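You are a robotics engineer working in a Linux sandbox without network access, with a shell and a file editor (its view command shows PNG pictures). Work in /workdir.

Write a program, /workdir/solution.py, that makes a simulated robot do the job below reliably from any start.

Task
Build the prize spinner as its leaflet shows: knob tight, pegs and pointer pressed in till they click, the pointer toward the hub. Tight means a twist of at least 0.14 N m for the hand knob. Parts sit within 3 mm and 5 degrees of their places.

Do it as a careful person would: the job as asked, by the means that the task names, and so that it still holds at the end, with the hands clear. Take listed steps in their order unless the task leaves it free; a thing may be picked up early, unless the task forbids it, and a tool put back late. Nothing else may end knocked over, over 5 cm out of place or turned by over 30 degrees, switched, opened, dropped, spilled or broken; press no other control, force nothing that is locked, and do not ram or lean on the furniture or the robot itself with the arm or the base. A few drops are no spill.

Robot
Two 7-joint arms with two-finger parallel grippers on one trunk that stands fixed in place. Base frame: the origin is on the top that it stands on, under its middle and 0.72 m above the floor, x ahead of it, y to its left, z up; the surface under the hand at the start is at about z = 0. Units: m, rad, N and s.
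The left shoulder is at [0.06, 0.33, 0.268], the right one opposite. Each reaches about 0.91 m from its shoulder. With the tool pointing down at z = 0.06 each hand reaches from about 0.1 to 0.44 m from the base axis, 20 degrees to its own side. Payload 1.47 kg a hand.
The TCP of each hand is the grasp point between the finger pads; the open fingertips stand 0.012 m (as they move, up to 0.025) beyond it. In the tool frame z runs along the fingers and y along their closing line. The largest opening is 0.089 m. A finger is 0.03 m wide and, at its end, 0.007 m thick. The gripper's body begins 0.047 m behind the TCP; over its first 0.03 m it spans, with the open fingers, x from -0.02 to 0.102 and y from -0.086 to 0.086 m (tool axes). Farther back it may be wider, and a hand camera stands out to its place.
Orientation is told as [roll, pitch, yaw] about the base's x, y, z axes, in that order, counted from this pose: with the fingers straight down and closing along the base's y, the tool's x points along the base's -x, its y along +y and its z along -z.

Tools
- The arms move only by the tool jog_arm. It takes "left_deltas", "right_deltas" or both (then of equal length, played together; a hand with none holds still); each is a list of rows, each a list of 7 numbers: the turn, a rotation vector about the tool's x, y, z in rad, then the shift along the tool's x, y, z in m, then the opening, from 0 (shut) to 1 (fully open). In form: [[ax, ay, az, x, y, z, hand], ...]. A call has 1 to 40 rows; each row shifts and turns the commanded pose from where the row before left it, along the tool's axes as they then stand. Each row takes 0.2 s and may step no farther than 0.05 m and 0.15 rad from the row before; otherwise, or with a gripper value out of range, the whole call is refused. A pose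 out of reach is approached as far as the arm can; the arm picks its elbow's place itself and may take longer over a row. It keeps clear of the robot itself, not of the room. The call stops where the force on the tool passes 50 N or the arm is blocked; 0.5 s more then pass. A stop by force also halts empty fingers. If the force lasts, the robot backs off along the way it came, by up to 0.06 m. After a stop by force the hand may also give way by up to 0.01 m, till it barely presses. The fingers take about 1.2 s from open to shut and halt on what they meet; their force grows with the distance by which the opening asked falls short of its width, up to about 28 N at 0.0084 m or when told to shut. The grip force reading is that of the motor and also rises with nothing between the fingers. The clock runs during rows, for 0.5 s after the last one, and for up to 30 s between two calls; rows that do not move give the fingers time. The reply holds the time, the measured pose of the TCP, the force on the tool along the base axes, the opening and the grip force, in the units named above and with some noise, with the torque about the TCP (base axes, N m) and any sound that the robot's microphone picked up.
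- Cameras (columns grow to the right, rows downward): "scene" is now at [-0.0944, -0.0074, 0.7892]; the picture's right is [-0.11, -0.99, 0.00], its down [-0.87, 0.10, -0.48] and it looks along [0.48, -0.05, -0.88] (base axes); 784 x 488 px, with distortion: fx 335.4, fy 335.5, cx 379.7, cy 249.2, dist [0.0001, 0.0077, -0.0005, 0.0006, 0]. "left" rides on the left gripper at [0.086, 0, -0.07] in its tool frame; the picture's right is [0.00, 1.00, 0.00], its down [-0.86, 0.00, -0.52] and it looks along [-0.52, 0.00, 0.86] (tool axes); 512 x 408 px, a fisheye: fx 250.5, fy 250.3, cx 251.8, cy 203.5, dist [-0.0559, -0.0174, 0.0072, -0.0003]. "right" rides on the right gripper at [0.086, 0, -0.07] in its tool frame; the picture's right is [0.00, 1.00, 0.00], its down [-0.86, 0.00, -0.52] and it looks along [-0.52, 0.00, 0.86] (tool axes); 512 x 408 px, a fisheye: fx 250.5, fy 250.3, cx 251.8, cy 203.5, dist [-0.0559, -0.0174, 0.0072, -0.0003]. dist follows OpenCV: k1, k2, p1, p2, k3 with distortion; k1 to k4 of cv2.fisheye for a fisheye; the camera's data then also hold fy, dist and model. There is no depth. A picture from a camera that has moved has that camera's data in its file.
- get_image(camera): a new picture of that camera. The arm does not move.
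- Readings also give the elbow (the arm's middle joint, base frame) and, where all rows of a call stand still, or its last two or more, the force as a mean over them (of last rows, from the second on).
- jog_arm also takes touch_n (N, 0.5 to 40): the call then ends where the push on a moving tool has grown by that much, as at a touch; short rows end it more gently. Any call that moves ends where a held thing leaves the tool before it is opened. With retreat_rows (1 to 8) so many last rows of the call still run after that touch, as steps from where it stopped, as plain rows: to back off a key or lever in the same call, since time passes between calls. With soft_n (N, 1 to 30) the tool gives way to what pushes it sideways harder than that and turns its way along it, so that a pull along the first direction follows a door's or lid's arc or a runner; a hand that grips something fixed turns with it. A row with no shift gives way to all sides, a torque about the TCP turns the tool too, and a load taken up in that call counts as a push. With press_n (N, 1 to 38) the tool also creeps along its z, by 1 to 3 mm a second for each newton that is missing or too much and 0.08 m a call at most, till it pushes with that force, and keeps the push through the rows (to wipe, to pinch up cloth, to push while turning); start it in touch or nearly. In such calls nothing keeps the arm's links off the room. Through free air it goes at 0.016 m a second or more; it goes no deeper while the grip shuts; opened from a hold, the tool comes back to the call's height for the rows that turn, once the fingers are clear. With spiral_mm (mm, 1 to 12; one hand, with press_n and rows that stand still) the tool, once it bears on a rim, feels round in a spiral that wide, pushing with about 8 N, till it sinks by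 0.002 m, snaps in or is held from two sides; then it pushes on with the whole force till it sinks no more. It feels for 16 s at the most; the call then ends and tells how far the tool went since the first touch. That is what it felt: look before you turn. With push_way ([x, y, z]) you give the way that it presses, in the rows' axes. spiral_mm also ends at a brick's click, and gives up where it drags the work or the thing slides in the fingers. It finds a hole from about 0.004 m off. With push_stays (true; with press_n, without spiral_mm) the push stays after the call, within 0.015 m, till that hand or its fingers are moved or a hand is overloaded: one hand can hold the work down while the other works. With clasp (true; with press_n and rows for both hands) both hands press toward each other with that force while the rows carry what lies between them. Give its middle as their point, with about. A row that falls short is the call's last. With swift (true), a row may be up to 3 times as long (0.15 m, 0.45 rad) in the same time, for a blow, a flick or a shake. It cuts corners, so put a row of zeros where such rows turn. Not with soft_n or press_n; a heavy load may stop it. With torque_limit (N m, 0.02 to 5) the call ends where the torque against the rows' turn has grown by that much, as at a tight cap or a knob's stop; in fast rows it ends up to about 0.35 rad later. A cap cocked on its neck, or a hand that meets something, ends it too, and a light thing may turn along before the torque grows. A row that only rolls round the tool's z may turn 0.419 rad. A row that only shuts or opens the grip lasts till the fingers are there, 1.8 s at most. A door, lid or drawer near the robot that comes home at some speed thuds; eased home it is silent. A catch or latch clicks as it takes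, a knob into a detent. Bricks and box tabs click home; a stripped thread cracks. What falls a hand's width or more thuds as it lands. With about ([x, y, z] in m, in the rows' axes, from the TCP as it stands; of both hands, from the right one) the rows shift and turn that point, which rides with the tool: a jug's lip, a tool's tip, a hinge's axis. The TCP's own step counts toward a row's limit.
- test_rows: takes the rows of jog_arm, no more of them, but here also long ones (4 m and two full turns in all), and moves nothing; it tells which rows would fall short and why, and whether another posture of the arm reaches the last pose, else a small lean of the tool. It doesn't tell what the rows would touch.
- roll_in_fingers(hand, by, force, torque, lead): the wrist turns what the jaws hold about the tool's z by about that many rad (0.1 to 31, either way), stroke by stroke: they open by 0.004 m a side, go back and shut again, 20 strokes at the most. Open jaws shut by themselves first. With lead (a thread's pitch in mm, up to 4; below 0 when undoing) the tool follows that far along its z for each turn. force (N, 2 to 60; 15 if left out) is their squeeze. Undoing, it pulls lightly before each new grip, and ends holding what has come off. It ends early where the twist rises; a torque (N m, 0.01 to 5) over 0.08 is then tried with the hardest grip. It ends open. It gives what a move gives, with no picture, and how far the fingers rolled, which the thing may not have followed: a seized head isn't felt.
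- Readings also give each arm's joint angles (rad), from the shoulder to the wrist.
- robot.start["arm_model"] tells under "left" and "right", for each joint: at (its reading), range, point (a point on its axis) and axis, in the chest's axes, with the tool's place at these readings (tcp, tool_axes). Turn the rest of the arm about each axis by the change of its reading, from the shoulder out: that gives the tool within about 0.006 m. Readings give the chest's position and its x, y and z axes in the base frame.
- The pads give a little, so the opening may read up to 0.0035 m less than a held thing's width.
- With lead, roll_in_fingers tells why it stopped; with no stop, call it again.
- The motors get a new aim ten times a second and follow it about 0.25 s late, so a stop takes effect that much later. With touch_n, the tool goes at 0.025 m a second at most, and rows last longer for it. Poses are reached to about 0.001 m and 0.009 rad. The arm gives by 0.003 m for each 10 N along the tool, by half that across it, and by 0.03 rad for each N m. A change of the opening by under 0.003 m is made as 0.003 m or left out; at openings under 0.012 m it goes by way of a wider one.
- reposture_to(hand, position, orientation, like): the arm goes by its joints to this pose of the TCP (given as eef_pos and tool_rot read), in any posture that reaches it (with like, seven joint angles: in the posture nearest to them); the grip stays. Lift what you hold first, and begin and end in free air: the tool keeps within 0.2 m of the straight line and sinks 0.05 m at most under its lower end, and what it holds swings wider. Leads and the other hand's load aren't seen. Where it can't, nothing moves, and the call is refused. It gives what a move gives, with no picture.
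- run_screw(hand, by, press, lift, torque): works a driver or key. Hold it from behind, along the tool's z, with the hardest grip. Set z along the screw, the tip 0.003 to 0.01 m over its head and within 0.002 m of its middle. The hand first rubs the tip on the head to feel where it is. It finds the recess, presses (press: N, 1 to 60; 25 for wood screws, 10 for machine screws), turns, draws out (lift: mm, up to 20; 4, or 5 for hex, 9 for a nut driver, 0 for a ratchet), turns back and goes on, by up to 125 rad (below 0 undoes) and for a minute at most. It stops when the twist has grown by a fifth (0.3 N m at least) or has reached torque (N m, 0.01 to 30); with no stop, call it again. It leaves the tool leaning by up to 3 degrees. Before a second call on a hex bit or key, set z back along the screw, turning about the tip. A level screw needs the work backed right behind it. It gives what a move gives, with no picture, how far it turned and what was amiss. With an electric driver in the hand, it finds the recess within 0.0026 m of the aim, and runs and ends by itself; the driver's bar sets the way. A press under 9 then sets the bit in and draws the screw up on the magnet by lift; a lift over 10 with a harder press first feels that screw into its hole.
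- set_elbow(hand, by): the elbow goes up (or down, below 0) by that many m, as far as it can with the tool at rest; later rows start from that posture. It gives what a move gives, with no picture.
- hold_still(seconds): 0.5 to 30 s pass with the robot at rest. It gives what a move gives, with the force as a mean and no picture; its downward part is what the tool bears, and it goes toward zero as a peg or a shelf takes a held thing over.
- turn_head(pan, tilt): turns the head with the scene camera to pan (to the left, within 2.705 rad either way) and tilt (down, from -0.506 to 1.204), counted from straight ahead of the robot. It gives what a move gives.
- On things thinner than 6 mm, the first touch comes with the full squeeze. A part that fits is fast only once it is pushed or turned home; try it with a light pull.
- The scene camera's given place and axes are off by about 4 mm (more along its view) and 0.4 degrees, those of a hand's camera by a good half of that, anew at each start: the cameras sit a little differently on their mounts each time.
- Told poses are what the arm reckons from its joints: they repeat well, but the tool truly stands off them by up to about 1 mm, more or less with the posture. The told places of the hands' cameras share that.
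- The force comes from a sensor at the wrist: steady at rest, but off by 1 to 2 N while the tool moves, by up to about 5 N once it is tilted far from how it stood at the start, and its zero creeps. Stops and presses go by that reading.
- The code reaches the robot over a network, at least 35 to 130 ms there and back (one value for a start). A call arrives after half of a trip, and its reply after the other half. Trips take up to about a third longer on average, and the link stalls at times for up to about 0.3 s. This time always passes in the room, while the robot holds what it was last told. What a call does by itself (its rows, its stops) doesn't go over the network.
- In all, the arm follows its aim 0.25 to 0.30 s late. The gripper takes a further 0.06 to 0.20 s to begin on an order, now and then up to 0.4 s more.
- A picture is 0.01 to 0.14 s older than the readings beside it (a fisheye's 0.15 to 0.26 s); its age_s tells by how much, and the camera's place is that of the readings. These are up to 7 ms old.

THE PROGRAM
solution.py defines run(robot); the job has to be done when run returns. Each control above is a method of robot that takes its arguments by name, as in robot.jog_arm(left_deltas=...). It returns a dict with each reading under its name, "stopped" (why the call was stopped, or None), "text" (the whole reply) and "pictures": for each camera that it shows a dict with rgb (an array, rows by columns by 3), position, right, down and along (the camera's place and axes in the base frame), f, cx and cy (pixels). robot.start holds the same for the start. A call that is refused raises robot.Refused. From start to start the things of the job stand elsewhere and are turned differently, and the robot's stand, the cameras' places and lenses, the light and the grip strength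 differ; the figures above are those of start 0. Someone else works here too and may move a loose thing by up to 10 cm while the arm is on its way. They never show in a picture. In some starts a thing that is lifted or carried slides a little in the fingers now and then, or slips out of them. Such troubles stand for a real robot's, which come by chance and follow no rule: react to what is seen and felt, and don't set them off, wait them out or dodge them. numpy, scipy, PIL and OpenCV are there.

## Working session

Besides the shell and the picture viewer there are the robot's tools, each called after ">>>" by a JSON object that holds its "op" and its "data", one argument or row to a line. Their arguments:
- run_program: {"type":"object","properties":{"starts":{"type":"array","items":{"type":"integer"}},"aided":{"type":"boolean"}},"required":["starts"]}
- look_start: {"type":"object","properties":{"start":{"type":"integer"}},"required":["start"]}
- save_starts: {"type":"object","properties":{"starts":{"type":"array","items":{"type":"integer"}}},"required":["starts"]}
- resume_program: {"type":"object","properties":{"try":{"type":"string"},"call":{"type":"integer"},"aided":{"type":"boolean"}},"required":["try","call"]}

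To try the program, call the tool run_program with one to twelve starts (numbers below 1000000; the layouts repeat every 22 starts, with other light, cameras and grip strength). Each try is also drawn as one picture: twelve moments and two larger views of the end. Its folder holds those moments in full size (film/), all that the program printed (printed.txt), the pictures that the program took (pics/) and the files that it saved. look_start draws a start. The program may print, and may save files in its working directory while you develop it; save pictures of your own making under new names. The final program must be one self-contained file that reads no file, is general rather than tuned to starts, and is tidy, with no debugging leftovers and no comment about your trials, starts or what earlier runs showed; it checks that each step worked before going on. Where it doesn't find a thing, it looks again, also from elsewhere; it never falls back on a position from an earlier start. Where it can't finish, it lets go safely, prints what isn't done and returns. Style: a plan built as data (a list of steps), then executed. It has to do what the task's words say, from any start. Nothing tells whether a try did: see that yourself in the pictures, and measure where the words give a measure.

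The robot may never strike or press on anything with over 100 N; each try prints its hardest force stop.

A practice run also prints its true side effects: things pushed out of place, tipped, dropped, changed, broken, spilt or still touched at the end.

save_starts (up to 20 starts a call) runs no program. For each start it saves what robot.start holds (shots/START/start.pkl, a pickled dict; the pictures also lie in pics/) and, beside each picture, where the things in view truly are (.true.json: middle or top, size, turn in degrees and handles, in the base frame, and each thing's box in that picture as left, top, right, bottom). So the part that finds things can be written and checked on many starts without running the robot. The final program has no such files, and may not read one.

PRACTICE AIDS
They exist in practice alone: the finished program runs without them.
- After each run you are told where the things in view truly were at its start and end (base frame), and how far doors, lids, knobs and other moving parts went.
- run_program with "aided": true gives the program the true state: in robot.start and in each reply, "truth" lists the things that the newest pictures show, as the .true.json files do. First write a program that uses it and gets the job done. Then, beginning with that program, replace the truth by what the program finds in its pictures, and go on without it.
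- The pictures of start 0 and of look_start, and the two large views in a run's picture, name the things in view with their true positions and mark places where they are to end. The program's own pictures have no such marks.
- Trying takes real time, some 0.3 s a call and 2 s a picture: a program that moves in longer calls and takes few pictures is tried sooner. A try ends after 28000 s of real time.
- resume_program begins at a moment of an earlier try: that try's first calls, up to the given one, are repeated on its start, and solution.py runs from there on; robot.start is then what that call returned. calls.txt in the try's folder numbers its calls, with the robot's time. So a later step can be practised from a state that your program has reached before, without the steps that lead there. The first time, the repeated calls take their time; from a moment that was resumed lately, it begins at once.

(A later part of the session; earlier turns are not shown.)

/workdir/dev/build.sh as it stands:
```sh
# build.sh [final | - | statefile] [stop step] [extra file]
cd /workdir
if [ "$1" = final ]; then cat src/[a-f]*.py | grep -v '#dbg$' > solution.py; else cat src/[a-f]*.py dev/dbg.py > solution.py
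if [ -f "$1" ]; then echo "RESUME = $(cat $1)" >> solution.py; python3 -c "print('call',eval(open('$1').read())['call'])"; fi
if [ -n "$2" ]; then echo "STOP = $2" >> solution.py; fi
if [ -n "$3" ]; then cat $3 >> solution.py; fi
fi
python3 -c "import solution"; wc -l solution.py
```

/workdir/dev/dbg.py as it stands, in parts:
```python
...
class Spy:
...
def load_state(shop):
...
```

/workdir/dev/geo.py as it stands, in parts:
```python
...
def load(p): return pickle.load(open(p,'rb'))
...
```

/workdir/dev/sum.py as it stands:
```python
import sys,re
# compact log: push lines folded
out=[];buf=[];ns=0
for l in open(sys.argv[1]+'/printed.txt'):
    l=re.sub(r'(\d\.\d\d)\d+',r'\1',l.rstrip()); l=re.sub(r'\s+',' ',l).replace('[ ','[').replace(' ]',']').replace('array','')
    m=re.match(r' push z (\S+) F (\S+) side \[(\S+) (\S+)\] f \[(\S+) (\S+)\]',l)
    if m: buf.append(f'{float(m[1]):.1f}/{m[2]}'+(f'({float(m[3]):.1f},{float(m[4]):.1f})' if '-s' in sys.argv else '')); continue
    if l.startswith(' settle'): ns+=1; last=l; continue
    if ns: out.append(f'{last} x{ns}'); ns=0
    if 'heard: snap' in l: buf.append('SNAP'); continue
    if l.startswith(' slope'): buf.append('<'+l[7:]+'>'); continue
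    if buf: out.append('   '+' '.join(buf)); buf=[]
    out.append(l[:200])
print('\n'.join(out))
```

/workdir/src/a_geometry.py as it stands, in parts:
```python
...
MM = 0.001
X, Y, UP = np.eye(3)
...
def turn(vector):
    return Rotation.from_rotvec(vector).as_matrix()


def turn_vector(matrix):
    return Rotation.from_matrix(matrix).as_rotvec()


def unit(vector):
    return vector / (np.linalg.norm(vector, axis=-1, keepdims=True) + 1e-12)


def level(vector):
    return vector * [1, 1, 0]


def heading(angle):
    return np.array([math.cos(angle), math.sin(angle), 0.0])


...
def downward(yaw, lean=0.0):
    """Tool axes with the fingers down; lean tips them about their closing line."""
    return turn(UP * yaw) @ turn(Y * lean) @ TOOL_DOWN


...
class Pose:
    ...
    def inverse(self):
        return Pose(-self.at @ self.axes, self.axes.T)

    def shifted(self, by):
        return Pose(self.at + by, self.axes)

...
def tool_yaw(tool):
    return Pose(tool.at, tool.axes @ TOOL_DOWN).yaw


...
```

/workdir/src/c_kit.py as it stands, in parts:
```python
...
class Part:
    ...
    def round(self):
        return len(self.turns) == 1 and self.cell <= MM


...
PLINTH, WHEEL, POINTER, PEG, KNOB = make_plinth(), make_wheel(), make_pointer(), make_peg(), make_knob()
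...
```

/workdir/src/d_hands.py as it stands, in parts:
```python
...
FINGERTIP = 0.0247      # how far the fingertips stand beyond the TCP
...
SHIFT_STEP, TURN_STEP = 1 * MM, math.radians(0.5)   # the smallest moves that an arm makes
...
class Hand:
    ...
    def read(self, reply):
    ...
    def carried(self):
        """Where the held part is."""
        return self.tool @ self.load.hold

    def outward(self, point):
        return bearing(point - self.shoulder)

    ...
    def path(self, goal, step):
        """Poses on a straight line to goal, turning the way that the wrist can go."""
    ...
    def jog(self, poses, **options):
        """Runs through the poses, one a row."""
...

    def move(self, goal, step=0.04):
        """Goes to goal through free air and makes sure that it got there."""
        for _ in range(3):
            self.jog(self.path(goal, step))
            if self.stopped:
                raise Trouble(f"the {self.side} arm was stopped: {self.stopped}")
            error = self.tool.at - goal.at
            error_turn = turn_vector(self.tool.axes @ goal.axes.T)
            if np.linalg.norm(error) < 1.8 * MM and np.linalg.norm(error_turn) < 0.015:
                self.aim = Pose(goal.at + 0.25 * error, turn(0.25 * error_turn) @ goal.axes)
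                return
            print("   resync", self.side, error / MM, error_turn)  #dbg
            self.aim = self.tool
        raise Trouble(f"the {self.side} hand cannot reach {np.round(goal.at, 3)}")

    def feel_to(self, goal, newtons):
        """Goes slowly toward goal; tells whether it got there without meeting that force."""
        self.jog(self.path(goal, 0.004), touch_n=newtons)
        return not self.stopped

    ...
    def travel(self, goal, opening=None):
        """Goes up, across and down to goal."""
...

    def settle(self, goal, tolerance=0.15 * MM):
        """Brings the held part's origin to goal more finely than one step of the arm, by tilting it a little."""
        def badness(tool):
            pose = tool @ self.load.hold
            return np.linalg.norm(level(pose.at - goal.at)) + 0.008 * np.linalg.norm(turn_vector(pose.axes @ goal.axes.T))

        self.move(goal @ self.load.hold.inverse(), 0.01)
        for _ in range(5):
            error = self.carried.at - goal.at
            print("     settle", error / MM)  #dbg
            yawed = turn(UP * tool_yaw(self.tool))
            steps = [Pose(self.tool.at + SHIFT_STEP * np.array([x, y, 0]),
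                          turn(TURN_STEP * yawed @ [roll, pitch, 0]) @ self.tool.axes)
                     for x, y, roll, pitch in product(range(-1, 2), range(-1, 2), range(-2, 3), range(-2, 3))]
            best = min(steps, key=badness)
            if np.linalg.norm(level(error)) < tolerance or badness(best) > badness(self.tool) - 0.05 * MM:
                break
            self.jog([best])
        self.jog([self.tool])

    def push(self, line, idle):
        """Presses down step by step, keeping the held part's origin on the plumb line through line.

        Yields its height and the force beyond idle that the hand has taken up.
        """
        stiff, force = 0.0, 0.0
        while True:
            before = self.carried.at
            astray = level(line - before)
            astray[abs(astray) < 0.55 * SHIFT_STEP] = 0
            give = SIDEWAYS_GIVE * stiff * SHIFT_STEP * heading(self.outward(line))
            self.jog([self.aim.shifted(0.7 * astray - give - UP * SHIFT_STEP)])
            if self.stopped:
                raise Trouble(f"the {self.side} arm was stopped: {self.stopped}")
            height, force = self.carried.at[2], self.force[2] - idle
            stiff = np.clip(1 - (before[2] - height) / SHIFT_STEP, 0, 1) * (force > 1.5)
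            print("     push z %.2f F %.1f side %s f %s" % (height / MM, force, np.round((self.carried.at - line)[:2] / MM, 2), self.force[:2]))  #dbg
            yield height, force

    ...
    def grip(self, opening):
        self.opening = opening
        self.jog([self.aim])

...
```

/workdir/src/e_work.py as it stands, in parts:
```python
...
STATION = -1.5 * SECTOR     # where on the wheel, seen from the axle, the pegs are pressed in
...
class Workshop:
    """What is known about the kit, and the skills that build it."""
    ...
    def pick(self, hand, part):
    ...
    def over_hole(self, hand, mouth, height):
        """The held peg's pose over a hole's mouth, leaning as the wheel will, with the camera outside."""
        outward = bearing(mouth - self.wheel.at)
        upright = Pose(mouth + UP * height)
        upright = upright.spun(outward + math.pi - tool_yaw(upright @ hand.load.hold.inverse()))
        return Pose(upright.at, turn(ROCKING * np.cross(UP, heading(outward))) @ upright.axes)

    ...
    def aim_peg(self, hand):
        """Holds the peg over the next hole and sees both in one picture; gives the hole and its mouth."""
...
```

```bash
cd /workdir; cat > dev/x2.py <<'E'
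def trial(shop,h,dr,dt,width,press=8):
    hole,mouth=shop.aim_peg(h)
    out=unit(level(mouth-shop.wheel.at)); tan=np.cross(UP,out)
    base=shop.over_hole(h,mouth+tan*dt*MM+out*dr*MM,1.5*MM)
    h.move(base@h.load.hold.inverse(),.01); idle=h.force[2]; t0=h.robot.last['t']
    s=(h.carried.at-mouth)/MM
    h.jog([h.aim]*2,press_n=press,spiral_mm=width,push_way=[float(v) for v in -UP@h.aim.axes])
    b=(h.carried.at-mouth)/MM
    print('TRIAL',dr,dt,width,'| s r %.1f t %.2f | r %.1f t %.1f z %.1f F %.1f fr %.1f ft %.1f'%(s@out,s@tan,b@out,b@tan,b[2],h.force[2]-idle,h.force@out,h.force@tan),round(np.degrees(shop.wheel.yaw)),'dt %.1f'%(h.robot.last['t']-t0),h.stopped)
    h.jog([h.tool,h.tool.shifted(UP*2*MM),h.tool.shifted(UP*5*MM),h.tool.shifted(UP*10*MM)])
def run(robot):
    robot=Spy(robot); shop=Workshop(robot); load_state(shop); h=shop.hands['right']; l=shop.hands['left']; l.opening=l.width
    shop.sighted['peg']=[Pose(np.array([.2824,-.3442,.014]))]
    shop.pick(h,PEG)
    for dr,dt in ((0,.8),(0,-.8),(.8,0)): trial(shop,h,dr,dt,2)
    way=heading(STATION+math.pi); spot=shop.wheel.at+way*.062+UP*.009
    axes=turn(np.cross(UP,way)*.2)@downward(l.outward(spot)+.6)
    goal=Pose(spot-axes[:,2]*FINGERTIP+UP*.008,axes)
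    l.travel(goal,0.0); l.grip(0.0); l.feel_to(goal.shifted(-UP*.012),1.5); print('TRIAL left',(l.tool.at-goal.at)/MM,l.force,l.stopped)
    l.jog([l.tool.shifted(UP*2*MM)]); print('TRIAL left',(l.tool.at-goal.at)/MM,l.force)
    for dr,dt in ((0,.8),(0,-.8),(.8,0),(-.8,0),(0,0),(0,0)):
        trial(shop,h,dr,dt,2); print('TRIAL    left force',robot.last['left_ft_force'])
    shop.aim_peg(h)
E
sh dev/build.sh dev/st0_8.txt 99 dev/x2.py
```

```text
call 160
1287 solution.py
```

>>> {"op": "resume_program", "data": {
  "try": "020_start0",
  "call": 160
}}

```text
start 0: the program ran to its end; ended at 573 s after 70 calls; force stops 0; side effects: spinner peg6 is still touched; picture: runs/030_start0/film.png
truly, at the start (base frame, m): spinner plinth middle [0.304, -0.084, 0.055], turned -91.0 degrees; axle collar middle [0.233, 0.322, 0.019], turned -91.0 degrees; thrust bearing middle [0.232, 0.247, 0.017], turned -91.0 degrees; thick washer middle [0.366, -0.402, 0.022], turned -91.0 degrees; painted wheel middle [0.405, 0.268, 0.026], turned -91.0 degrees; wheel peg middle [0.222, -0.228, 0.029], turned -1.0 degrees; wheel peg middle [0.222, -0.286, 0.029], turned -1.0 degrees; wheel peg middle [0.221, -0.344, 0.029], turned -1.0 degrees; wheel peg middle [0.221, -0.402, 0.029], turned -1.0 degrees; wheel peg middle [0.282, -0.228, 0.029], turned -1.0 degrees; wheel peg middle [0.282, -0.286, 0.029], turned -1.0 degrees; wheel peg middle [0.281, -0.344, 0.029], turned -1.0 degrees; wheel peg middle [0.281, -0.402, 0.029], turned -1.0 degrees; hand knob middle [0.367, -0.324, 0.023], turned -1.0 degrees; wheel pointer middle [0.366, -0.244, 0.046], turned -91.0 degrees; spinner board middle [0.344, -0.034, 0.013], turned -91.0 degrees
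truly, at the end (base frame, m): spinner plinth middle [0.304, -0.083, 0.055], turned -91.0 degrees; thick washer middle [0.278, -0.082, 0.088], turned -137.0 degrees; painted wheel middle [0.278, -0.082, 0.072], turned -86.0 degrees; wheel peg middle [0.223, -0.228, 0.029], turned -1.0 degrees; wheel peg middle [0.222, -0.286, 0.029], turned -1.0 degrees; wheel peg middle [0.221, -0.344, 0.029], turned -1.0 degrees; wheel peg middle [0.221, -0.402, 0.029], turned -1.0 degrees; wheel peg middle [0.283, -0.228, 0.029], turned -1.0 degrees; wheel peg middle [0.282, -0.286, 0.029], turned -1.0 degrees; wheel peg middle [0.319, -0.162, 0.113], turned 72.0 degrees; wheel peg middle [0.281, -0.402, 0.029], turned -1.0 degrees; hand knob middle [0.279, -0.082, 0.102], turned 98.0 degrees; wheel pointer middle [0.366, -0.244, 0.046], turned -91.0 degrees; spinner board middle [0.344, -0.034, 0.013], turned -91.0 degrees; leaflet middle [0.626, -0.291, 0.133], turned -92.0 degrees; leaflet middle [0.632, 0.17, 0.133], turned -90.0 degrees
arm ['the right tool went since the first touch: [0.0006, -0.0002, -0.002]']
TRIAL 0 -0.8 2 | s r 0.2 t -0.96 | r 0.5 t 0.5 z -10.7 F 6.4 fr -2.8 ft -0.5 -2 dt 17.8 None
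TRIAL    left force [0.1, 0.4, 0.1]
   resync right [-0.5923 -0.5835 -1.9149] [-0.004  -0.0033 -0.0066]
   middle 0.34544300142756723
   hold peg [-1.2943  0.0002 -0.0753] [ 0.     -0.1007 -0.    ] sup 0.66 46
   follow [278.0841 -82.0449  59.7666] yaw 0.85 tilt 0.07 sup 0.79 60
   rim [-0.0971  0.027  -0.0024] sup 1.00 24
   ~ 48 jog_arm ['the right tool went since the first touch: [0.0, 0.0007, -0.0024]']
TRIAL 0.8 0 2 | s r 1.0 t -0.46 | r 0.3 t 0.9 z -13.4 F 7.9 fr 1.6 ft -1.6 1 dt 17.7 None
TRIAL    left force [0.0, 0.6, 0.2]
   resync right [-0.897   0.7151 -2.272 ] [0.0061 0.0007 0.0048]
   middle 0.3618155022602487
   hold peg [-1.6193  0.0002 -0.0971] [ 0.    -0.711 -0.   ] sup 0.71 46
   follow [278.2916 -82.1287  59.7711] yaw 2.74 tilt 0.07 sup 0.83 56
   rim [-0.0299  0.1389 -0.0009] sup 1.00 24
   ~ 54 jog_arm ['the right tool went since the first touch: [-0.0018, -0.0012, -0.0007]']
TRIAL -0.8 0 2 | s r -0.6 t 0.86 | r -0.3 t -0.4 z -13.9 F 7.4 fr 2.8 ft 1.5 3 dt 18.0 None
TRIAL    left force [0.2, 0.4, -0.2]
   resync right [-1.3579 -0.2045 -3.6868] [0.0034 0.0074 0.0117]
   middle 0.3678124067476862
   hold peg [-0.9659  0.0001 -0.07  ] [ 0.     -1.1655 -0.    ] sup 0.65 46
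   follow [278.1736 -82.4142  59.7401] yaw 3.18 tilt 0.03 sup 0.80 58
   rim [-0.0202 -0.0153 -0.0006] sup 1.00 24
   ~ 60 jog_arm ['the right tool went since the first touch: [0.002, 0.0009, -0.0001]']
TRIAL 0 0 2 | s r -0.4 t -0.35 | r -0.8 t 2.7 z -13.7 F 6.7 fr -1.2 ft -0.3 3 dt 17.9 None
TRIAL    left force [0.1, 0.3, 0.3]
   resync right [-0.839  -0.6027 -3.1862] [-0.0062  0.0005  0.0199]
   middle 0.34276410780467725
   hold peg [-0.1116  0.     -0.0104] [ 0.    -0.498 -0.   ] sup 0.62 46
   follow [278.4338 -82.344   59.7589] yaw 3.77 tilt 0.05 sup 0.80 61
   rim [-0.0575  0.0477 -0.0033] sup 1.00 24
   ~ 66 jog_arm ['the right tool went since the first touch: [-0.0014, 0.0017, -0.0001]']
TRIAL 0 0 2 | s r 0.1 t -0.59 | r -2.2 t 0.1 z -14.0 F 8.4 fr 1.7 ft -1.4 4 dt 18.0 None
TRIAL    left force [-0.1, 0.3, 0.4]
   resync right [-0.7989 -0.7448 -2.7372] [ 0.002  -0.0032  0.0202]
   middle 0.33186881164082305
   hold peg [-0.0273 -0.     -0.0028] [ 0.     -0.5888  0.    ] sup 0.73 46
   follow [278.5119 -82.2682  59.7573] yaw 4.07 tilt 0.02 sup 0.85 59
   rim [-0.0499  0.0132 -0.0031] sup 1.00 24
```

```bash
cd /workdir; python3 dev/sum.py runs/030_start0 | grep -E "TRIAL|TRUTH|hold|SNAP|~" | cut -c1-220; grep "~" runs/030_start0/printed.txt | cut -c1-500 | head -4
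```

```text
 hold peg [-0.15 -0.00 -0.03] [-0. 0.17 -0.] sup 0.77 44
 ~ 13 jog_arm ['the right tool went since the first touch: [-0.00, -0.00, -0.00]']
TRIAL 0 0.8 2 | s r 0.0 t 1.01 | r 0.4 t 1.8 z -5.3 F 8.8 fr -0.2 ft 1.4 -1 dt 17.4 None
 hold peg [-0.97 -0.00 -0.19] [0. 1.04 -0.] sup 0.83 43
 ~ 19 jog_arm ['the right tool went since the first touch: [-0.00, 0.00, -0.00]']
TRIAL 0 -0.8 2 | s r 0.8 t -1.29 | r -2.8 t -0.3 z -11.1 F 5.7 fr 0.5 ft 0.9 -3 dt 17.3 None
 hold peg [-0.25 -0.00 -0.04] [0. 3.59 0.] sup 0.85 43
 ~ 25 jog_arm ['the right tool went since the first touch: [0.00, 0.00, -0.00]']
TRIAL 0.8 0 2 | s r 1.8 t -0.30 | r 0.5 t 2.7 z -7.2 F 8.8 fr 1.2 ft 0.0 -4 dt 17.6 None
TRIAL left [0.09 -0.17 -6.70] [0.3 0.5 0.7] stopped in row 4 (left hand): the force on the tool changed by as much as was asked; the commanded pose now lies on the row's line, as far along as the tool
TRIAL left [-0.30 0.02 -4.80] [0. 0.3 -0.3]
 hold peg [0.46 0. 0.05] [0. 3.79 0.] sup 0.78 46
 ~ 36 jog_arm ['the right tool went since the first touch: [-0.00, -0.00, -0.00]']
TRIAL 0 0.8 2 | s r 0.3 t 0.89 | r -0.7 t 1.1 z -8.8 F 8.1 fr 3.4 ft 0.1 -3 dt 17.6 None
TRIAL left force [-0.1, 0.4, 0.3]
 hold peg [-0.29 0. -0.01] [-0. -0.43 -0.] sup 0.68 46
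 ~ 42 jog_arm ['the right tool went since the first touch: [0.00, -0.00, -0.00]']
TRIAL 0 -0.8 2 | s r 0.2 t -0.96 | r 0.5 t 0.5 z -10.7 F 6.4 fr -2.8 ft -0.5 -2 dt 17.8 None
TRIAL left force [0.1, 0.4, 0.1]
 hold peg [-1.29 0.00 -0.07] [0. -0.10 -0.] sup 0.66 46
 ~ 48 jog_arm ['the right tool went since the first touch: [0.0, 0.00, -0.00]']
TRIAL 0.8 0 2 | s r 1.0 t -0.46 | r 0.3 t 0.9 z -13.4 F 7.9 fr 1.6 ft -1.6 1 dt 17.7 None
TRIAL left force [0.0, 0.6, 0.2]
 hold peg [-1.61 0.00 -0.09] [0. -0.71 -0.] sup 0.71 46
 ~ 54 jog_arm ['the right tool went since the first touch: [-0.00, -0.00, -0.00]']
TRIAL -0.8 0 2 | s r -0.6 t 0.86 | r -0.3 t -0.4 z -13.9 F 7.4 fr 2.8 ft 1.5 3 dt 18.0 None
TRIAL left force [0.2, 0.4, -0.2]
 hold peg [-0.96 0.00 -0.07] [0. -1.16 -0.] sup 0.65 46
 ~ 60 jog_arm ['the right tool went since the first touch: [0.00, 0.00, -0.00]']
TRIAL 0 0 2 | s r -0.4 t -0.35 | r -0.8 t 2.7 z -13.7 F 6.7 fr -1.2 ft -0.3 3 dt 17.9 None
TRIAL left force [0.1, 0.3, 0.3]
 hold peg [-0.11 0. -0.01] [0. -0.49 -0.] sup 0.62 46
 ~ 66 jog_arm ['the right tool went since the first touch: [-0.00, 0.00, -0.00]']
TRIAL 0 0 2 | s r 0.1 t -0.59 | r -2.2 t 0.1 z -14.0 F 8.4 fr 1.7 ft -1.4 4 dt 18.0 None
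TRIAL left force [-0.1, 0.3, 0.4]
 hold peg [-0.02 -0. -0.00] [0. -0.58 0.] sup 0.73 46
   ~ 13 jog_arm ['the right tool went since the first touch: [-0.0004, -0.001, -0.0022]']
   ~ 19 jog_arm ['the right tool went since the first touch: [-0.0014, 0.0031, -0.0059]']
   ~ 25 jog_arm ['the right tool went since the first touch: [0.0007, 0.0006, -0.0006]']
   ~ 36 jog_arm ['the right tool went since the first touch: [-0.0014, -0.0004, -0.0031]']
```

```bash
cd /workdir; python3 - <<'E'
s=open('src/d_hands.py').read()
a=s.index('    def settle('); b=s.index('    def push(')
s=s[:a]+'''    def settle(self, goal, tolerance=0.15 * MM, weights=np.diag([1.0, 1.0, 0.0])):
        """Lowers the held part's origin to goal more finely than one step of the arm, by tilting it a little."""
        def stepped(tool, x, y, roll, pitch):
            return Pose(tool.at + SHIFT_STEP * np.array([x, y, 0]), turn(TURN_STEP * yawed @ [roll, pitch, 0]) @ tool.axes)

        def badness(steps):
            pose = stepped(self.tool, *steps) @ self.load.hold
            return (np.linalg.norm(weights @ (pose.at - goal.at)) + 0.04 * MM * np.count_nonzero(steps)
                    + 0.006 * np.linalg.norm(turn_vector(pose.axes @ goal.axes.T)))

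        tool = goal @ self.load.hold.inverse()
        yawed = turn(UP * tool_yaw(tool))
        self.move(tool, 0.01, 0.002)
        for _ in range(4):
            print("     settle", (self.carried.at - goal.at) / MM)  #dbg
            best = min(product(range(-1, 2), range(-1, 2), range(-2, 3), range(-2, 3)), key=badness)
            if np.linalg.norm(weights @ (self.carried.at - goal.at)) < tolerance or not any(best):
                break
            self.jog([stepped(self.aim, *best).shifted(UP * height * MM) for height in (3, 2, 1, 0)])

'''+s[b:]
s=s.replace('''    def move(self, goal, step=0.04):
        """Goes to goal through free air and makes sure that it got there."""
        for _ in range(3):
            self.jog(self.path(goal, step))
''','''    def move(self, goal, step=0.04, drop=0.0):
        """Goes to goal through free air, ending with a drop from above, and makes sure that it got there."""
        for _ in range(3):
            self.jog(self.path(goal.shifted(UP * drop), step) + [goal.shifted(UP * drop / 2), goal] * (drop > 0))
''')
s=s.replace("self.move(tool, 0.01, 0.002)","self.move(tool, 0.01, 3 * MM)")
open('src/d_hands.py','w').write(s)
E
cat > dev/x2.py <<'E'
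def trial(shop,h,extra,side=0.,stay=0):
    hole,mouth=shop.aim_peg(h)
    out=unit(level(mouth-shop.wheel.at)); tan=np.cross(UP,out)
    base=shop.over_hole(h,mouth+tan*side*MM-out*1.2*MM,1.5*MM)
    h.settle(Pose(base.at,turn(math.radians(2+extra)*tan)@base.axes),weights=np.array([tan,.3*out])); idle=h.force[2]
    s=(h.carried.at-mouth)/MM
    h.jog([h.aim.shifted(-UP*1*MM),h.aim.shifted(-UP*2*MM),h.aim.shifted(-UP*3*MM)])
    c=(h.carried.at-mouth)/MM; low=h.aim
    n=round((0.8-c@out)/.32)
    h.jog([Pose(low.at,turn(-tan*TURN_STEP*k)@low.axes) for k in range(1,n+1)])
    f1=h.force.copy(); a=(h.carried.at-mouth)/MM
    end=Pose(low.at,turn(-tan*TURN_STEP*(n-1))@low.axes)@h.load.hold
    h.jog([Pose(end.at-UP*2*MM*k,turn(-tan*math.radians(extra)*k)@end.axes)@h.load.hold.inverse() for k in np.linspace(0,1,6)[1:]])
    f2=h.force.copy(); b=(h.carried.at-mouth)/MM
    log=[(-b[2],h.force[2]-idle)]
    for z,F in h.push(end.at,idle):
        log.append(((mouth[2]-z)/MM,F))
        if F>4.5 or len(log)>11: break
    hit=log[-1][0]>4.5
    print('TRIAL',extra,side,'| s r %.1f t %.2f | c r %.1f t %.2f | r %.1f t %.2f z %.1f f %.1f | r %.1f t %.1f f %.1f |'%(s@out,s@tan,c@out,c@tan,a@out,a@tan,a[2],f1@out,b@out,b@tan,f2@out),' '.join('%.1f/%.1f'%x for x in log),'HIT' if hit else 'miss',round(np.degrees(shop.wheel.yaw)))
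    h.jog([h.tool,h.tool.shifted(UP*2*MM),h.tool.shifted(UP*5*MM),h.tool.shifted(UP*10*MM)])
def run(robot):
    robot=Spy(robot); shop=Workshop(robot); load_state(shop); h=shop.hands['right']
    shop.sighted['peg']=[Pose(np.array([.2824,-.3442,.014]))]
    shop.pick(h,PEG)
    for side in (-.3,-.6,0,-.9,.3)*4:
        trial(shop,h,13,side)
E
sh dev/build.sh dev/st0_8.txt 99 dev/x2.py
```

```text
call 160
1291 solution.py
```

>>> {"op": "resume_program", "data": {
  "try": "020_start0",
  "call": 160
}}

```text
start 0: the program ran to its end; ended at 628 s after 242 calls; force stops 0; side effects: spinner peg6 is still touched; picture: runs/031_start0/film.png
truly, at the start (base frame, m): spinner plinth middle [0.304, -0.084, 0.055], turned -91.0 degrees; axle collar middle [0.233, 0.322, 0.019], turned -91.0 degrees; thrust bearing middle [0.232, 0.247, 0.017], turned -91.0 degrees; thick washer middle [0.366, -0.402, 0.022], turned -91.0 degrees; painted wheel middle [0.405, 0.268, 0.026], turned -91.0 degrees; wheel peg middle [0.222, -0.228, 0.029], turned -1.0 degrees; wheel peg middle [0.222, -0.286, 0.029], turned -1.0 degrees; wheel peg middle [0.221, -0.344, 0.029], turned -1.0 degrees; wheel peg middle [0.221, -0.402, 0.029], turned -1.0 degrees; wheel peg middle [0.282, -0.228, 0.029], turned -1.0 degrees; wheel peg middle [0.282, -0.286, 0.029], turned -1.0 degrees; wheel peg middle [0.281, -0.344, 0.029], turned -1.0 degrees; wheel peg middle [0.281, -0.402, 0.029], turned -1.0 degrees; hand knob middle [0.367, -0.324, 0.023], turned -1.0 degrees; wheel pointer middle [0.366, -0.244, 0.046], turned -91.0 degrees; spinner board middle [0.344, -0.034, 0.013], turned -91.0 degrees
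truly, at the end (base frame, m): spinner plinth middle [0.303, -0.082, 0.055], turned -91.0 degrees; thick washer middle [0.278, -0.082, 0.088], turned -146.0 degrees; painted wheel middle [0.278, -0.082, 0.072], turned -93.0 degrees; wheel peg middle [0.222, -0.228, 0.029], turned -1.0 degrees; wheel peg middle [0.222, -0.286, 0.029], turned -1.0 degrees; wheel peg middle [0.221, -0.344, 0.029], turned -1.0 degrees; wheel peg middle [0.221, -0.402, 0.029], turned -1.0 degrees; wheel peg middle [0.282, -0.228, 0.029], turned -1.0 degrees; wheel peg middle [0.282, -0.286, 0.029], turned -1.0 degrees; wheel peg middle [0.303, -0.16, 0.09], turned 64.0 degrees; wheel peg middle [0.281, -0.402, 0.029], turned -1.0 degrees; hand knob middle [0.278, -0.082, 0.102], turned 98.0 degrees; wheel pointer middle [0.366, -0.244, 0.046], turned -91.0 degrees; spinner board middle [0.344, -0.034, 0.013], turned -91.0 degrees; leaflet middle [0.626, -0.291, 0.133], turned -92.0 degrees; leaflet middle [0.632, 0.17, 0.133], turned -90.0 degrees
2 5.5/4.6 HIT -4
   middle 0.3588890857598309
   hold peg [-0.1989 -0.0001 -0.0581] [ 0.    -0.543  0.   ] sup 0.92 42
   follow [277.8718 -81.9894  59.7403] yaw -4.36 tilt 0.05 sup 0.86 58
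   rim [-0.046   0.0732 -0.0115] sup 1.00 24
     settle [-0.6136  0.0499 -0.7463]
     settle [ 0.0334 -0.0448 -0.7492]
     push z 64.83 F 4.5 side [1.09 0.24] f [ 0.8 -1.9]
     push z 64.93 F 5.0 side [-0.05 -0.04] f [ 1.4 -1.6]
TRIAL 13 -0.6 | s r -1.1 t -0.58 | c r -1.2 t 0.47 | r 0.4 t -0.04 z -2.0 f 0.3 | r 0.4 t 0.4 f 1.4 | 3.7/2.3 3.9/4.5 3.8/5.0 miss -4
   middle 0.3673892358298375
   hold peg [0.0229 0.     0.0069] [ 0.      0.0182 -0.    ] sup 0.82 42
   follow [277.8941 -81.8201  59.7418] yaw -7.20 tilt 0.02 sup 0.87 54
   rim [-0.0164 -0.0587 -0.0041] sup 1.00 18
     settle [ 0.48    0.0096 -0.5891]
     settle [ 0.0948 -0.1212 -0.2617]
     push z 64.05 F 1.1 side [ 0.52 -0.4 ] f [ 0.7 -0.6]
     push z 62.95 F 2.6 side [-0.02 -0.38] f [ 0.8 -1.1]
     push z 62.55 F 3.3 side [-0.12 -0.38] f [ 0.5 -0.8]
     push z 62.26 F 4.9 side [ 0.2  -0.25] f [ 0.7 -1.2]
TRIAL 13 0 | s r -1.1 t 0.06 | c r -0.5 t 0.08 | r -0.4 t 0.19 z -1.7 f -0.3 | r -0.0 t 0.3 f 0.1 | 4.0/0.4 4.6/1.1 5.7/2.6 6.1/3.3 6.4/4.9 HIT -7
   middle 0.3662581377847779
   hold peg [-0.869  -0.0006 -0.2627] [ 0.     -0.1817  0.    ] sup 0.86 42
   follow [277.9397 -81.9433  59.7197] yaw -7.42 tilt 0.02 sup 0.90 58
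   rim [-0.0442  0.0371 -0.0118] sup 1.00 24
     settle [-0.4036  0.1438 -0.3309]
     settle [ 0.371  -0.0983 -0.3556]
     settle [-0.1648 -0.177  -0.7309]
     settle [ 0.1367 -0.2074 -0.4553]
     push z 64.03 F 1.1 side [ 0.39 -0.05] f [0.2 0.1]
     push z 63.83 F 2.6 side [0.59 0.05] f [ 0.  -0.3]
     push z 63.64 F 4.9 side [0.26 0.02] f [ 0.5 -1.6]
TRIAL 13 -0.9 | s r -1.0 t -0.82 | c r -1.2 t -0.65 | r 0.9 t -0.81 z -2.1 f 0.3 | r 0.1 t -0.4 f 0.0 | 3.8/0.2 4.7/1.1 4.9/2.6 5.1/4.9 HIT -7
   middle 0.3619447710429685
   hold peg [0.0213 0.     0.0065] [-0.      0.0658  0.    ] sup 0.82 42
   follow [277.632  -81.8661  59.7962] yaw -4.28 tilt 0.06 sup 0.86 57
   rim [0.0067 0.0158 0.0017] sup 0.96 24
     settle [ 0.4183 -0.0496 -0.441 ]
     settle [ 0.0267  0.0275 -0.1241]
     push z 64.06 F 1.6 side [0.05 0.07] f [0.5 0.9]
     push z 63.77 F 2.5 side [0.07 0.1 ] f [0.5 0.3]
     push z 63.66 F 5.0 side [-0.    0.01] f [0.8 0.6]
TRIAL 13 0.3 | s r -1.2 t 0.33 | c r -1.4 t 0.27 | r 0.4 t -0.15 z -2.2 f -0.5 | r 0.2 t 0.4 f 0.2 | 4.2/-0.1 4.6/1.6 4.9/2.5 5.0/5.0 HIT -4
```

```bash
cd /workdir; python3 dev/sum.py runs/031_start0 | grep -E "TRIAL|TRUTH|settle|hold|SNAP|~" | cut -c1-220 | sed 's/ hold peg//' | awk '/TRIAL/{print b; print; b=""; next}{b=b $0}'
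```

```text
 [-0.28 -0.00 -0.05] [0. -0.19 -0.] sup 0.82 44 settle [0.05 0.02 -0.56] x2
TRIAL 13 -0.3 | s r -1.2 t -0.25 | c r -0.9 t -0.78 | r -0.6 t -0.52 z -1.6 f -0.9 | r -0.6 t 0.5 f -2.2 | 3.3/1.8 3.4/2.6 4.1/4.0 4.6/5.7 HIT -1
 [-0.04 -0. -0.00] [0. -0.21 0.] sup 0.77 44 settle [-0.01 -0.21 -0.06] x3
TRIAL 13 -0.6 | s r -1.0 t -0.68 | c r -0.7 t -0.57 | r 0.7 t -1.11 z -1.1 f -1.2 | r 0.4 t 0.3 f -2.0 | 2.8/1.1 3.5/2.8 4.4/3.5 4.5/4.8 HIT -1
 [-0.50 -0.00 -0.10] [0. -1.65 -0.] sup 0.80 43 settle [-0.06 0.23 0.66] x1
TRIAL 13 0 | s r -1.4 t 0.02 | c r -1.1 t 0.33 | r 0.1 t 0.18 z -1.6 f 0.0 | r 0.4 t 0.7 f -0.0 | 2.6/0.8 3.2/3.1 3.3/5.3 miss -2
 [0.06 0. 0.01] [-0. 0.46 -0.] sup 0.80 43 settle [-0.06 -0.36 0.12] x1
TRIAL 13 -0.9 | s r -0.9 t -1.10 | c r -0.5 t -0.58 | r -0.1 t -0.81 z -1.3 f -0.4 | r -0.5 t -0.8 f -1.5 | 2.9/0.5 3.2/2.0 4.2/3.1 4.6/3.8 4.9/6.1 HIT 1
 [-0.13 -0.00 -0.03] [0. -0.25 0.] sup 0.76 43 settle [-0.28 -0.21 0.39] x4
TRIAL 13 0.3 | s r -1.1 t 0.47 | c r -1.1 t 0.79 | r 0.7 t -0.07 z -2.1 f 0.1 | r 0.6 t 0.8 f 0.3 | 3.0/0.6 3.2/2.8 3.4/5.3 miss 1
 [0.26 0.00 0.06] [-0. 0.84 0.] sup 0.74 43 settle [0.07 0.04 0.08] x3
TRIAL 13 -0.3 | s r -1.2 t -0.21 | c r -1.0 t -0.21 | r 1.1 t -0.56 z -1.5 f 0.1 | r 1.2 t 0.2 f 0.3 | 2.7/0.2 3.3/3.5 3.6/4.6 miss 2
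 [0.15 0.00 0.03] [-0. 0.86 0.] sup 0.84 44 settle [-0.14 0.22 0.30] x1
TRIAL 13 -0.6 | s r -1.5 t -0.65 | c r -0.8 t -0.01 | r 0.1 t -0.29 z -1.2 f -2.1 | r -0.3 t -0.5 f -1.7 | 2.9/1.0 3.4/1.5 4.5/2.8 4.8/3.9 4.8/3.8 5.1/5.1 HIT -1
 [-0.50 -0.00 -0.10] [0. -1.56 -0.] sup 0.83 43 settle [0.05 0.39 -0.13] x1
TRIAL 13 0 | s r -1.5 t 0.19 | c r -1.2 t 0.27 | r 0.8 t 0.30 z -1.4 f 0.5 | r 0.9 t 0.3 f -0.4 | 3.2/0.5 3.3/2.3 3.5/5.0 miss -2
 [-0.18 -0.00 -0.04] [0. -0.40 -0.] sup 0.87 41 settle [0.16 -0.38 0.22] x2
TRIAL 13 -0.9 | s r -0.8 t -0.87 | c r -0.8 t -0.35 | r 0.6 t -0.64 z -1.0 f -1.3 | r 0.2 t -0.1 f -1.2 | 3.0/1.1 3.8/2.7 4.8/3.9 5.0/4.9 HIT -3
 [-0.27 -0.00 -0.06] [0. -0.88 -0.] sup 0.94 41 settle [-0.51 0.28 -0.62] x4
TRIAL 13 0.3 | s r -1.6 t -0.03 | c r -2.1 t 0.70 | r 1.0 t 0.44 z -1.0 f -0.1 | r 0.7 t 0.9 f 1.3 | 3.6/2.6 3.6/3.0 3.7/4.8 miss -3
 [0.10 0.00 0.02] [-0. 0.36 0.] sup 0.79 41 settle [-0.13 0.01 0.22] x2
TRIAL 13 -0.3 | s r -1.3 t -0.42 | c r -0.9 t 0.14 | r 0.1 t -0.46 z -1.3 f 0.1 | r 0.4 t -0.3 f 0.4 | 3.0/0.5 3.6/3.0 3.8/5.4 miss 0
 [-0.13 -0.00 -0.03] [-0. 0.07 -0.] sup 0.85 41 settle [-0.48 0.18 -0.03] x4
TRIAL 13 -0.6 | s r -1.0 t -0.22 | c r -0.9 t -0.13 | r 0.2 t -0.32 z -1.7 f -0.5 | r 0.2 t -0.2 f -1.7 | 3.4/0.9 3.9/1.8 4.5/3.6 5.0/3.8 5.6/6.1 HIT 3
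 [-0.00 -0. -0.00] [0. -0.39 -0.] sup 0.88 41 settle [0.07 0.13 -0.28] x2
TRIAL 13 0 | s r -1.3 t 0.12 | c r -1.2 t 0.62 | r 1.1 t 0.87 z -1.8 f -0.4 | r 0.6 t 0.2 f -0.8 | 3.8/0.6 4.3/2.5 4.7/2.6 5.2/3.9 5.9/6.1 HIT 3
 [-0.60 -0.00 -0.15] [0. -1.65 -0.] sup 0.80 42 settle [-0.31 0.47 0.14] x4
TRIAL 13 -0.9 | s r -0.7 t -1.50 | c r -1.2 t -1.28 | r 0.9 t -1.91 z -1.7 f 0.2 | r 0.5 t -0.2 f 0.1 | 3.5/0.9 3.7/3.1 3.9/5.0 miss 4
 [-0.12 -0.00 -0.03] [0. -0.45 -0.] sup 0.73 42 [0.00 0. 0.00] [0. 0.01 -0.] sup 0.86 42 settle [0.00 0.08 0.13] x2
TRIAL 13 0.3 | s r -1.3 t 0.33 | c r -1.3 t -0.06 | r 0.6 t -0.38 z -2.3 f -0.1 | r 0.9 t 0.1 f 0.1 | 3.7/0.8 3.8/2.8 3.9/4.7 miss -2
 [0.05 0. 0.01] [-0. 0.24 -0.] sup 0.91 42 settle [-0.03 -0.24 -0.37] x4
TRIAL 13 -0.3 | s r -1.0 t -0.42 | c r -0.8 t -0.29 | r -0.2 t -0.60 z -1.9 f -0.3 | r -0.2 t -0.0 f 0.0 | 3.8/1.4 4.2/2.0 4.8/3.2 5.5/4.6 HIT -4
 [-0.19 -0.00 -0.05] [0. -0.54 0.] sup 0.92 42 settle [0.03 -0.04 -0.74] x2
TRIAL 13 -0.6 | s r -1.1 t -0.58 | c r -1.2 t 0.47 | r 0.4 t -0.04 z -2.0 f 0.3 | r 0.4 t 0.4 f 1.4 | 3.7/2.3 3.9/4.5 3.8/5.0 miss -4
 [0.02 0. 0.00] [0. 0.01 -0.] sup 0.82 42 settle [0.09 -0.12 -0.26] x2
TRIAL 13 0 | s r -1.1 t 0.06 | c r -0.5 t 0.08 | r -0.4 t 0.19 z -1.7 f -0.3 | r -0.0 t 0.3 f 0.1 | 4.0/0.4 4.6/1.1 5.7/2.6 6.1/3.3 6.4/4.9 HIT -7
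 [-0.86 -0.00 -0.26] [0. -0.18 0.] sup 0.86 42 settle [0.13 -0.20 -0.45] x4
TRIAL 13 -0.9 | s r -1.0 t -0.82 | c r -1.2 t -0.65 | r 0.9 t -0.81 z -2.1 f 0.3 | r 0.1 t -0.4 f 0.0 | 3.8/0.2 4.7/1.1 4.9/2.6 5.1/4.9 HIT -7
 [0.02 0. 0.00] [-0. 0.06 0.] sup 0.82 42 settle [0.02 0.02 -0.12] x2
TRIAL 13 0.3 | s r -1.2 t 0.33 | c r -1.4 t 0.27 | r 0.4 t -0.15 z -2.2 f -0.5 | r 0.2 t 0.4 f 0.2 | 4.2/-0.1 4.6/1.6 4.9/2.5 5.0/5.0 HIT -4
```

```bash
cd /workdir; python3 dev/sum.py runs/020_start0 | head -110 | cut -c1-200
```

```text
== set up the left camera (call 0, look 0, t 0)
 search wheel [(([405.2, 266. , 12.4]), 1.0)]
 calibrate left [1.97 0.11 1.78] [-0.08 0.12 -0.31] [405.77 268.33 11.58] 0.17 0.14
== find the plinth (call 10, look 5, t 11)
 search plinth [(([279.7, -83.9, 35.1]), 0.99)]
== put the collar on the axle (call 12, look 6, t 15)
 search collar [(([233.1, 320.8, 12.]), 0.91)]
 near collar [(([232.7, 321.9, 12.]), 0.88)]
 gripped 0.02 [0.45 -0.20 0.19]
 hold collar [0.51 -0.39 -0.01] [0.54 -0.57 0.] sup 0.76 54
 hold collar [-0.70 -0.20 -0.04] [0.12 -0.08 0.] sup 0.73 50
 follow [279.47 -83.09 34.87] yaw -0.18 tilt 0.12 sup 0.97 axle [279.46 -83.05 34.87]
 settle [-0.42 0.10 -0.08] x5
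 lowered to [279. -83.43 79.20] [0.1 0.3 -1.4]
 follow [279.33 -83.29 34.62] yaw -0.20 tilt 0.04 sup 0.93 axle [279.56 -83.28 34.62]
 seated collar [-0.19 -0.00 -0.25] 1.0
== put the bearing on the axle (call 35, look 11, t 42)
 search bearing [(([233., 246., 12.]), 1.0)]
 near bearing [(([231.9, 247. , 12.]), 0.96)]
 gripped 0.02 [0.78 0.45 -0.48]
 hold bearing [0.20 -0.15 -0.03] [-0.27 0.33 -0.] sup 0.90 49
 hold bearing [0.25 0.78 -0.02] [-0.11 -0.06 0.] sup 0.88 49
 follow [279.68 -83.16 35.25] yaw -0.10 tilt 0.05 sup 0.93 axle [279.92 -83.15 35.25]
 settle [-0.27 0.33 -0.57] x4
 lowered to [280.64 -83.72 90.52] [0. 0.5 -0.2]
put the bearing on the axle: the bearing did not slide onto the axle
 hold bearing [-0.64 -0.77 -0.00] [-0.00 0.98 0.] sup 0.75 44
 follow [279.28 -83.30 34.62] yaw -0.22 tilt 0.08 sup 0.92 axle [279.56 -83.32 34.62]
 settle [0.40 0.11 -0.06] x4
 lowered to [278.63 -81.69 77.83] [-0.9 2.7 -3.5]
 resync left [0.7 -0.9 2.2] [0. 0. 0.]
 follow [278.62 -82.24 34.85] yaw -0.83 tilt 0.09 sup 0.93 axle [278.55 -82.15 34.85]
 seated bearing [-0.02 0.00 0.53] 0.78
== put the wheel on the axle (call 66, look 17, t 75)
 near wheel [(([405.9, 268.5, 12.]), 0.97)]
 gripped 0.03 [-0.10 -0.26 -0.14]
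 hold wheel [-0.29 -0.66 -0.07] [-0.08 0.01 2.25] sup 0.94 181
 follow [280.92 -82.74 34.18] yaw -0.79 tilt 0.03 sup 1.00 axle [280.92 -82.74 34.18]
 hold wheel [0.46 0.29 -0.03] [-0.06 0.04 0.02] sup 0.94 181
 settle [0.09 0.27 -0.06] x1
 lowered to [278.85 -81.98 60.63] [0. 0.6 -1.9]
 follow [278.75 -82.14 58.46] yaw -0.69 tilt 0.12 sup 0.94 axle [278.75 -82.14 36.]
 seated wheel [0. 0. -0.53] 1.0
== set up the right camera (call 84, look 21, t 98)
 calibrate right [1.78 0.52 -0.23] [0.02 0.13 0.10] [278.21 -82.49 59.71] 0.15 0.13
== put the washer on the axle (call 93, look 25, t 112)
 search washer [(([366.6, -402.9, 20.]), 0.86)]
 near washer [(([365.3, -402.5, 20.]), 0.78)]
 gripped 0.02 [0.30 0.08 0.]
 hold washer [0.46 -0.72 -0.02] [-0.26 -0.33 0.] sup 0.85 46
 hold washer [-0.17 0.62 -0.02] [0.28 -0.28 -0.] sup 0.89 49
 follow [278.18 -82.57 60.07] yaw -1.14 tilt 0.10 sup 0.93 axle [278.18 -82.57 36.]
 settle [0.29 -0.36 -0.02] x5
 lowered to [278.88 -82.04 91.87] [0.2 -0.3 0.2]
put the washer on the axle: the washer did not slide onto the axle
 hold washer [0.21 -0.43 -0.01] [0.01 0.37 0.] sup 0.88 46
 follow [277.89 -82.71 59.66] yaw -1.13 tilt 0.15 sup 0.93 axle [277.89 -82.71 36.]
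 settle [0.36 -0.29 0.15] x7
 lowered to [278.31 -82.34 91.65] [-0.7 -0.6 0.8]
put the washer on the axle: the washer did not slide onto the axle
 hold washer [-0.22 0.60 -0.01] [-0.07 0.28 0.] sup 0.87 50
 follow [278.11 -82.44 59.88] yaw -1.13 tilt 0.11 sup 0.92 axle [278.11 -82.44 36.]
 settle [-0.03 -0.00 0.13] x4
 lowered to [278.12 -82.45 87.43] [-0.5 0.3 0.3]
 follow [277.97 -82.47 59.66] yaw -1.12 tilt 0.03 sup 0.96 axle [277.97 -82.47 36.]
 seated washer [-0.05 -0.21 -0.56] 0.87
== screw the knob tight (call 135, look 32, t 157)
 search knob [(([367.1, -324.7, 12.]), 0.8)]
 near knob [(([367.4, -323.7, 12.]), 0.8)]
 gripped 0.03 [0.22 0.01 0.3]
 hold knob [-0.91 -0.67 0.01] [-0.49 0.31 0.] sup 0.69 41
 hold knob [-0.71 -0.21 -0.00] [0.00 0.23 -0.] sup 0.89 41
 follow [278.20 -82.63 59.69] yaw -1.13 tilt 0.01 sup 0.94 axle [278.20 -82.63 36.]
 settle [-0.02 -0.10 -0.08] x1
 knob touch [278.08 -82.74 97.61] [0.6 1.2 -0.6]
 knob start [277.69 -82.47 97.41] [1.6 -1.5 4.5] [0.07 0.08 0.02]
 ~ 152 roll_in_fingers ['fingers rolled: 16.75', 'strokes: 6']
 rolled [276.52 -82.46 93.22] None [0.3 -0.3 0.]
 ~ 153 roll_in_fingers ['fingers rolled: 15.70', 'strokes: 6']
 rolled [275.63 -82.68 90.02] None [0.3 -0.1 0.2]
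 ~ 154 roll_in_fingers ['fingers rolled: 4.08', 'strokes: 4', 'stopped: the twist at the wrist rose to the torque asked for']
 rolled [280.78 -82.26 89.34] the twist at the wrist rose to the torque asked for [0.1 0.1 0.1]
 twist 0.18 -175.38
 twist 0.22 -176.01
 follow [278.37 -82.87 59.77] yaw -1.03 tilt 0.14 sup 0.92 axle [278.37 -82.87 36.]
 seated knob [-0.08 0.11 0.43] 0.82
== press in peg 1 (call 161, look 37, t 349)
 search peg [(([281.6, -345. , 14.]), 1.0), (([282.2, -286.5, 14.]), 1.0), (([221.8, -286. , 14.]), 1.0), (([221.2, -344.2, 14.]), 1.0), (([222.3, -227.9, 14.]), 1.0), (([281. , -403.1, 14.]), 1.0), (
 near peg [(([282.4, -344.2, 14.]), 1.0)]
 gripped 0.01 [-0.15 -0.41 -1.10]
 hold peg [0.28 -0.32 -0.02] [0.66 -0.20 -0.] sup 0.84 49
 hold peg [-1.64 0.25 0.01] [-0.29 0.54 -0.] sup 0.84 40
 follow [277.78 -82.39 60.43] yaw -1.06 tilt 0.52 sup 0.98 axle [277.78 -82.39 36.]
 hole 6 [307.03 -156.93 68.76]
 settle [0.05 -0.12 -0.23] x8
 plunged [0.28 0.29 -1.93] [0.7 0.4 0.6]
   66.3/1.4 66.3/2.3 66.2/4.2 66.1/6.2 <0.04 depth 2.63>
press in peg 1: the peg missed its hole
 hold peg [0.51 -0.21 0.00] [-0.28 0.54 -0.] sup 0.81 43
 follow [277.97 -81.84 60.35] yaw 0.63 tilt 0.32 sup 0.98 axle [277.97 -81.84 36.]
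 hole 6 [309.40 -155.46 68.93]
 settle [-0.05 0.25 -0.31] x7
 plunged [0.14 -0.54 -2.31] [0.7 0.4 0.4]
   66.2/1.7 66.1/2.7 65.8/4.7 65.8/4.6 65.7/6.5 <0.10 depth 3.21>
press in peg 1: the peg missed its hole
 hold peg [0.36 -0.09 -0.00] [-0.25 -0.74 0.] sup 0.67 43
 follow [278.41 -81.47 58.87] yaw 4.88 tilt 2.25 sup 0.69 axle [278.41 -81.47 36.]
 hole 6 [315.02 -152.14 71.00]
 settle [0.17 0.21 0.05] x9
 plunged [-0.02 0.21 -2.34] [0.6 0. 0.5]
```

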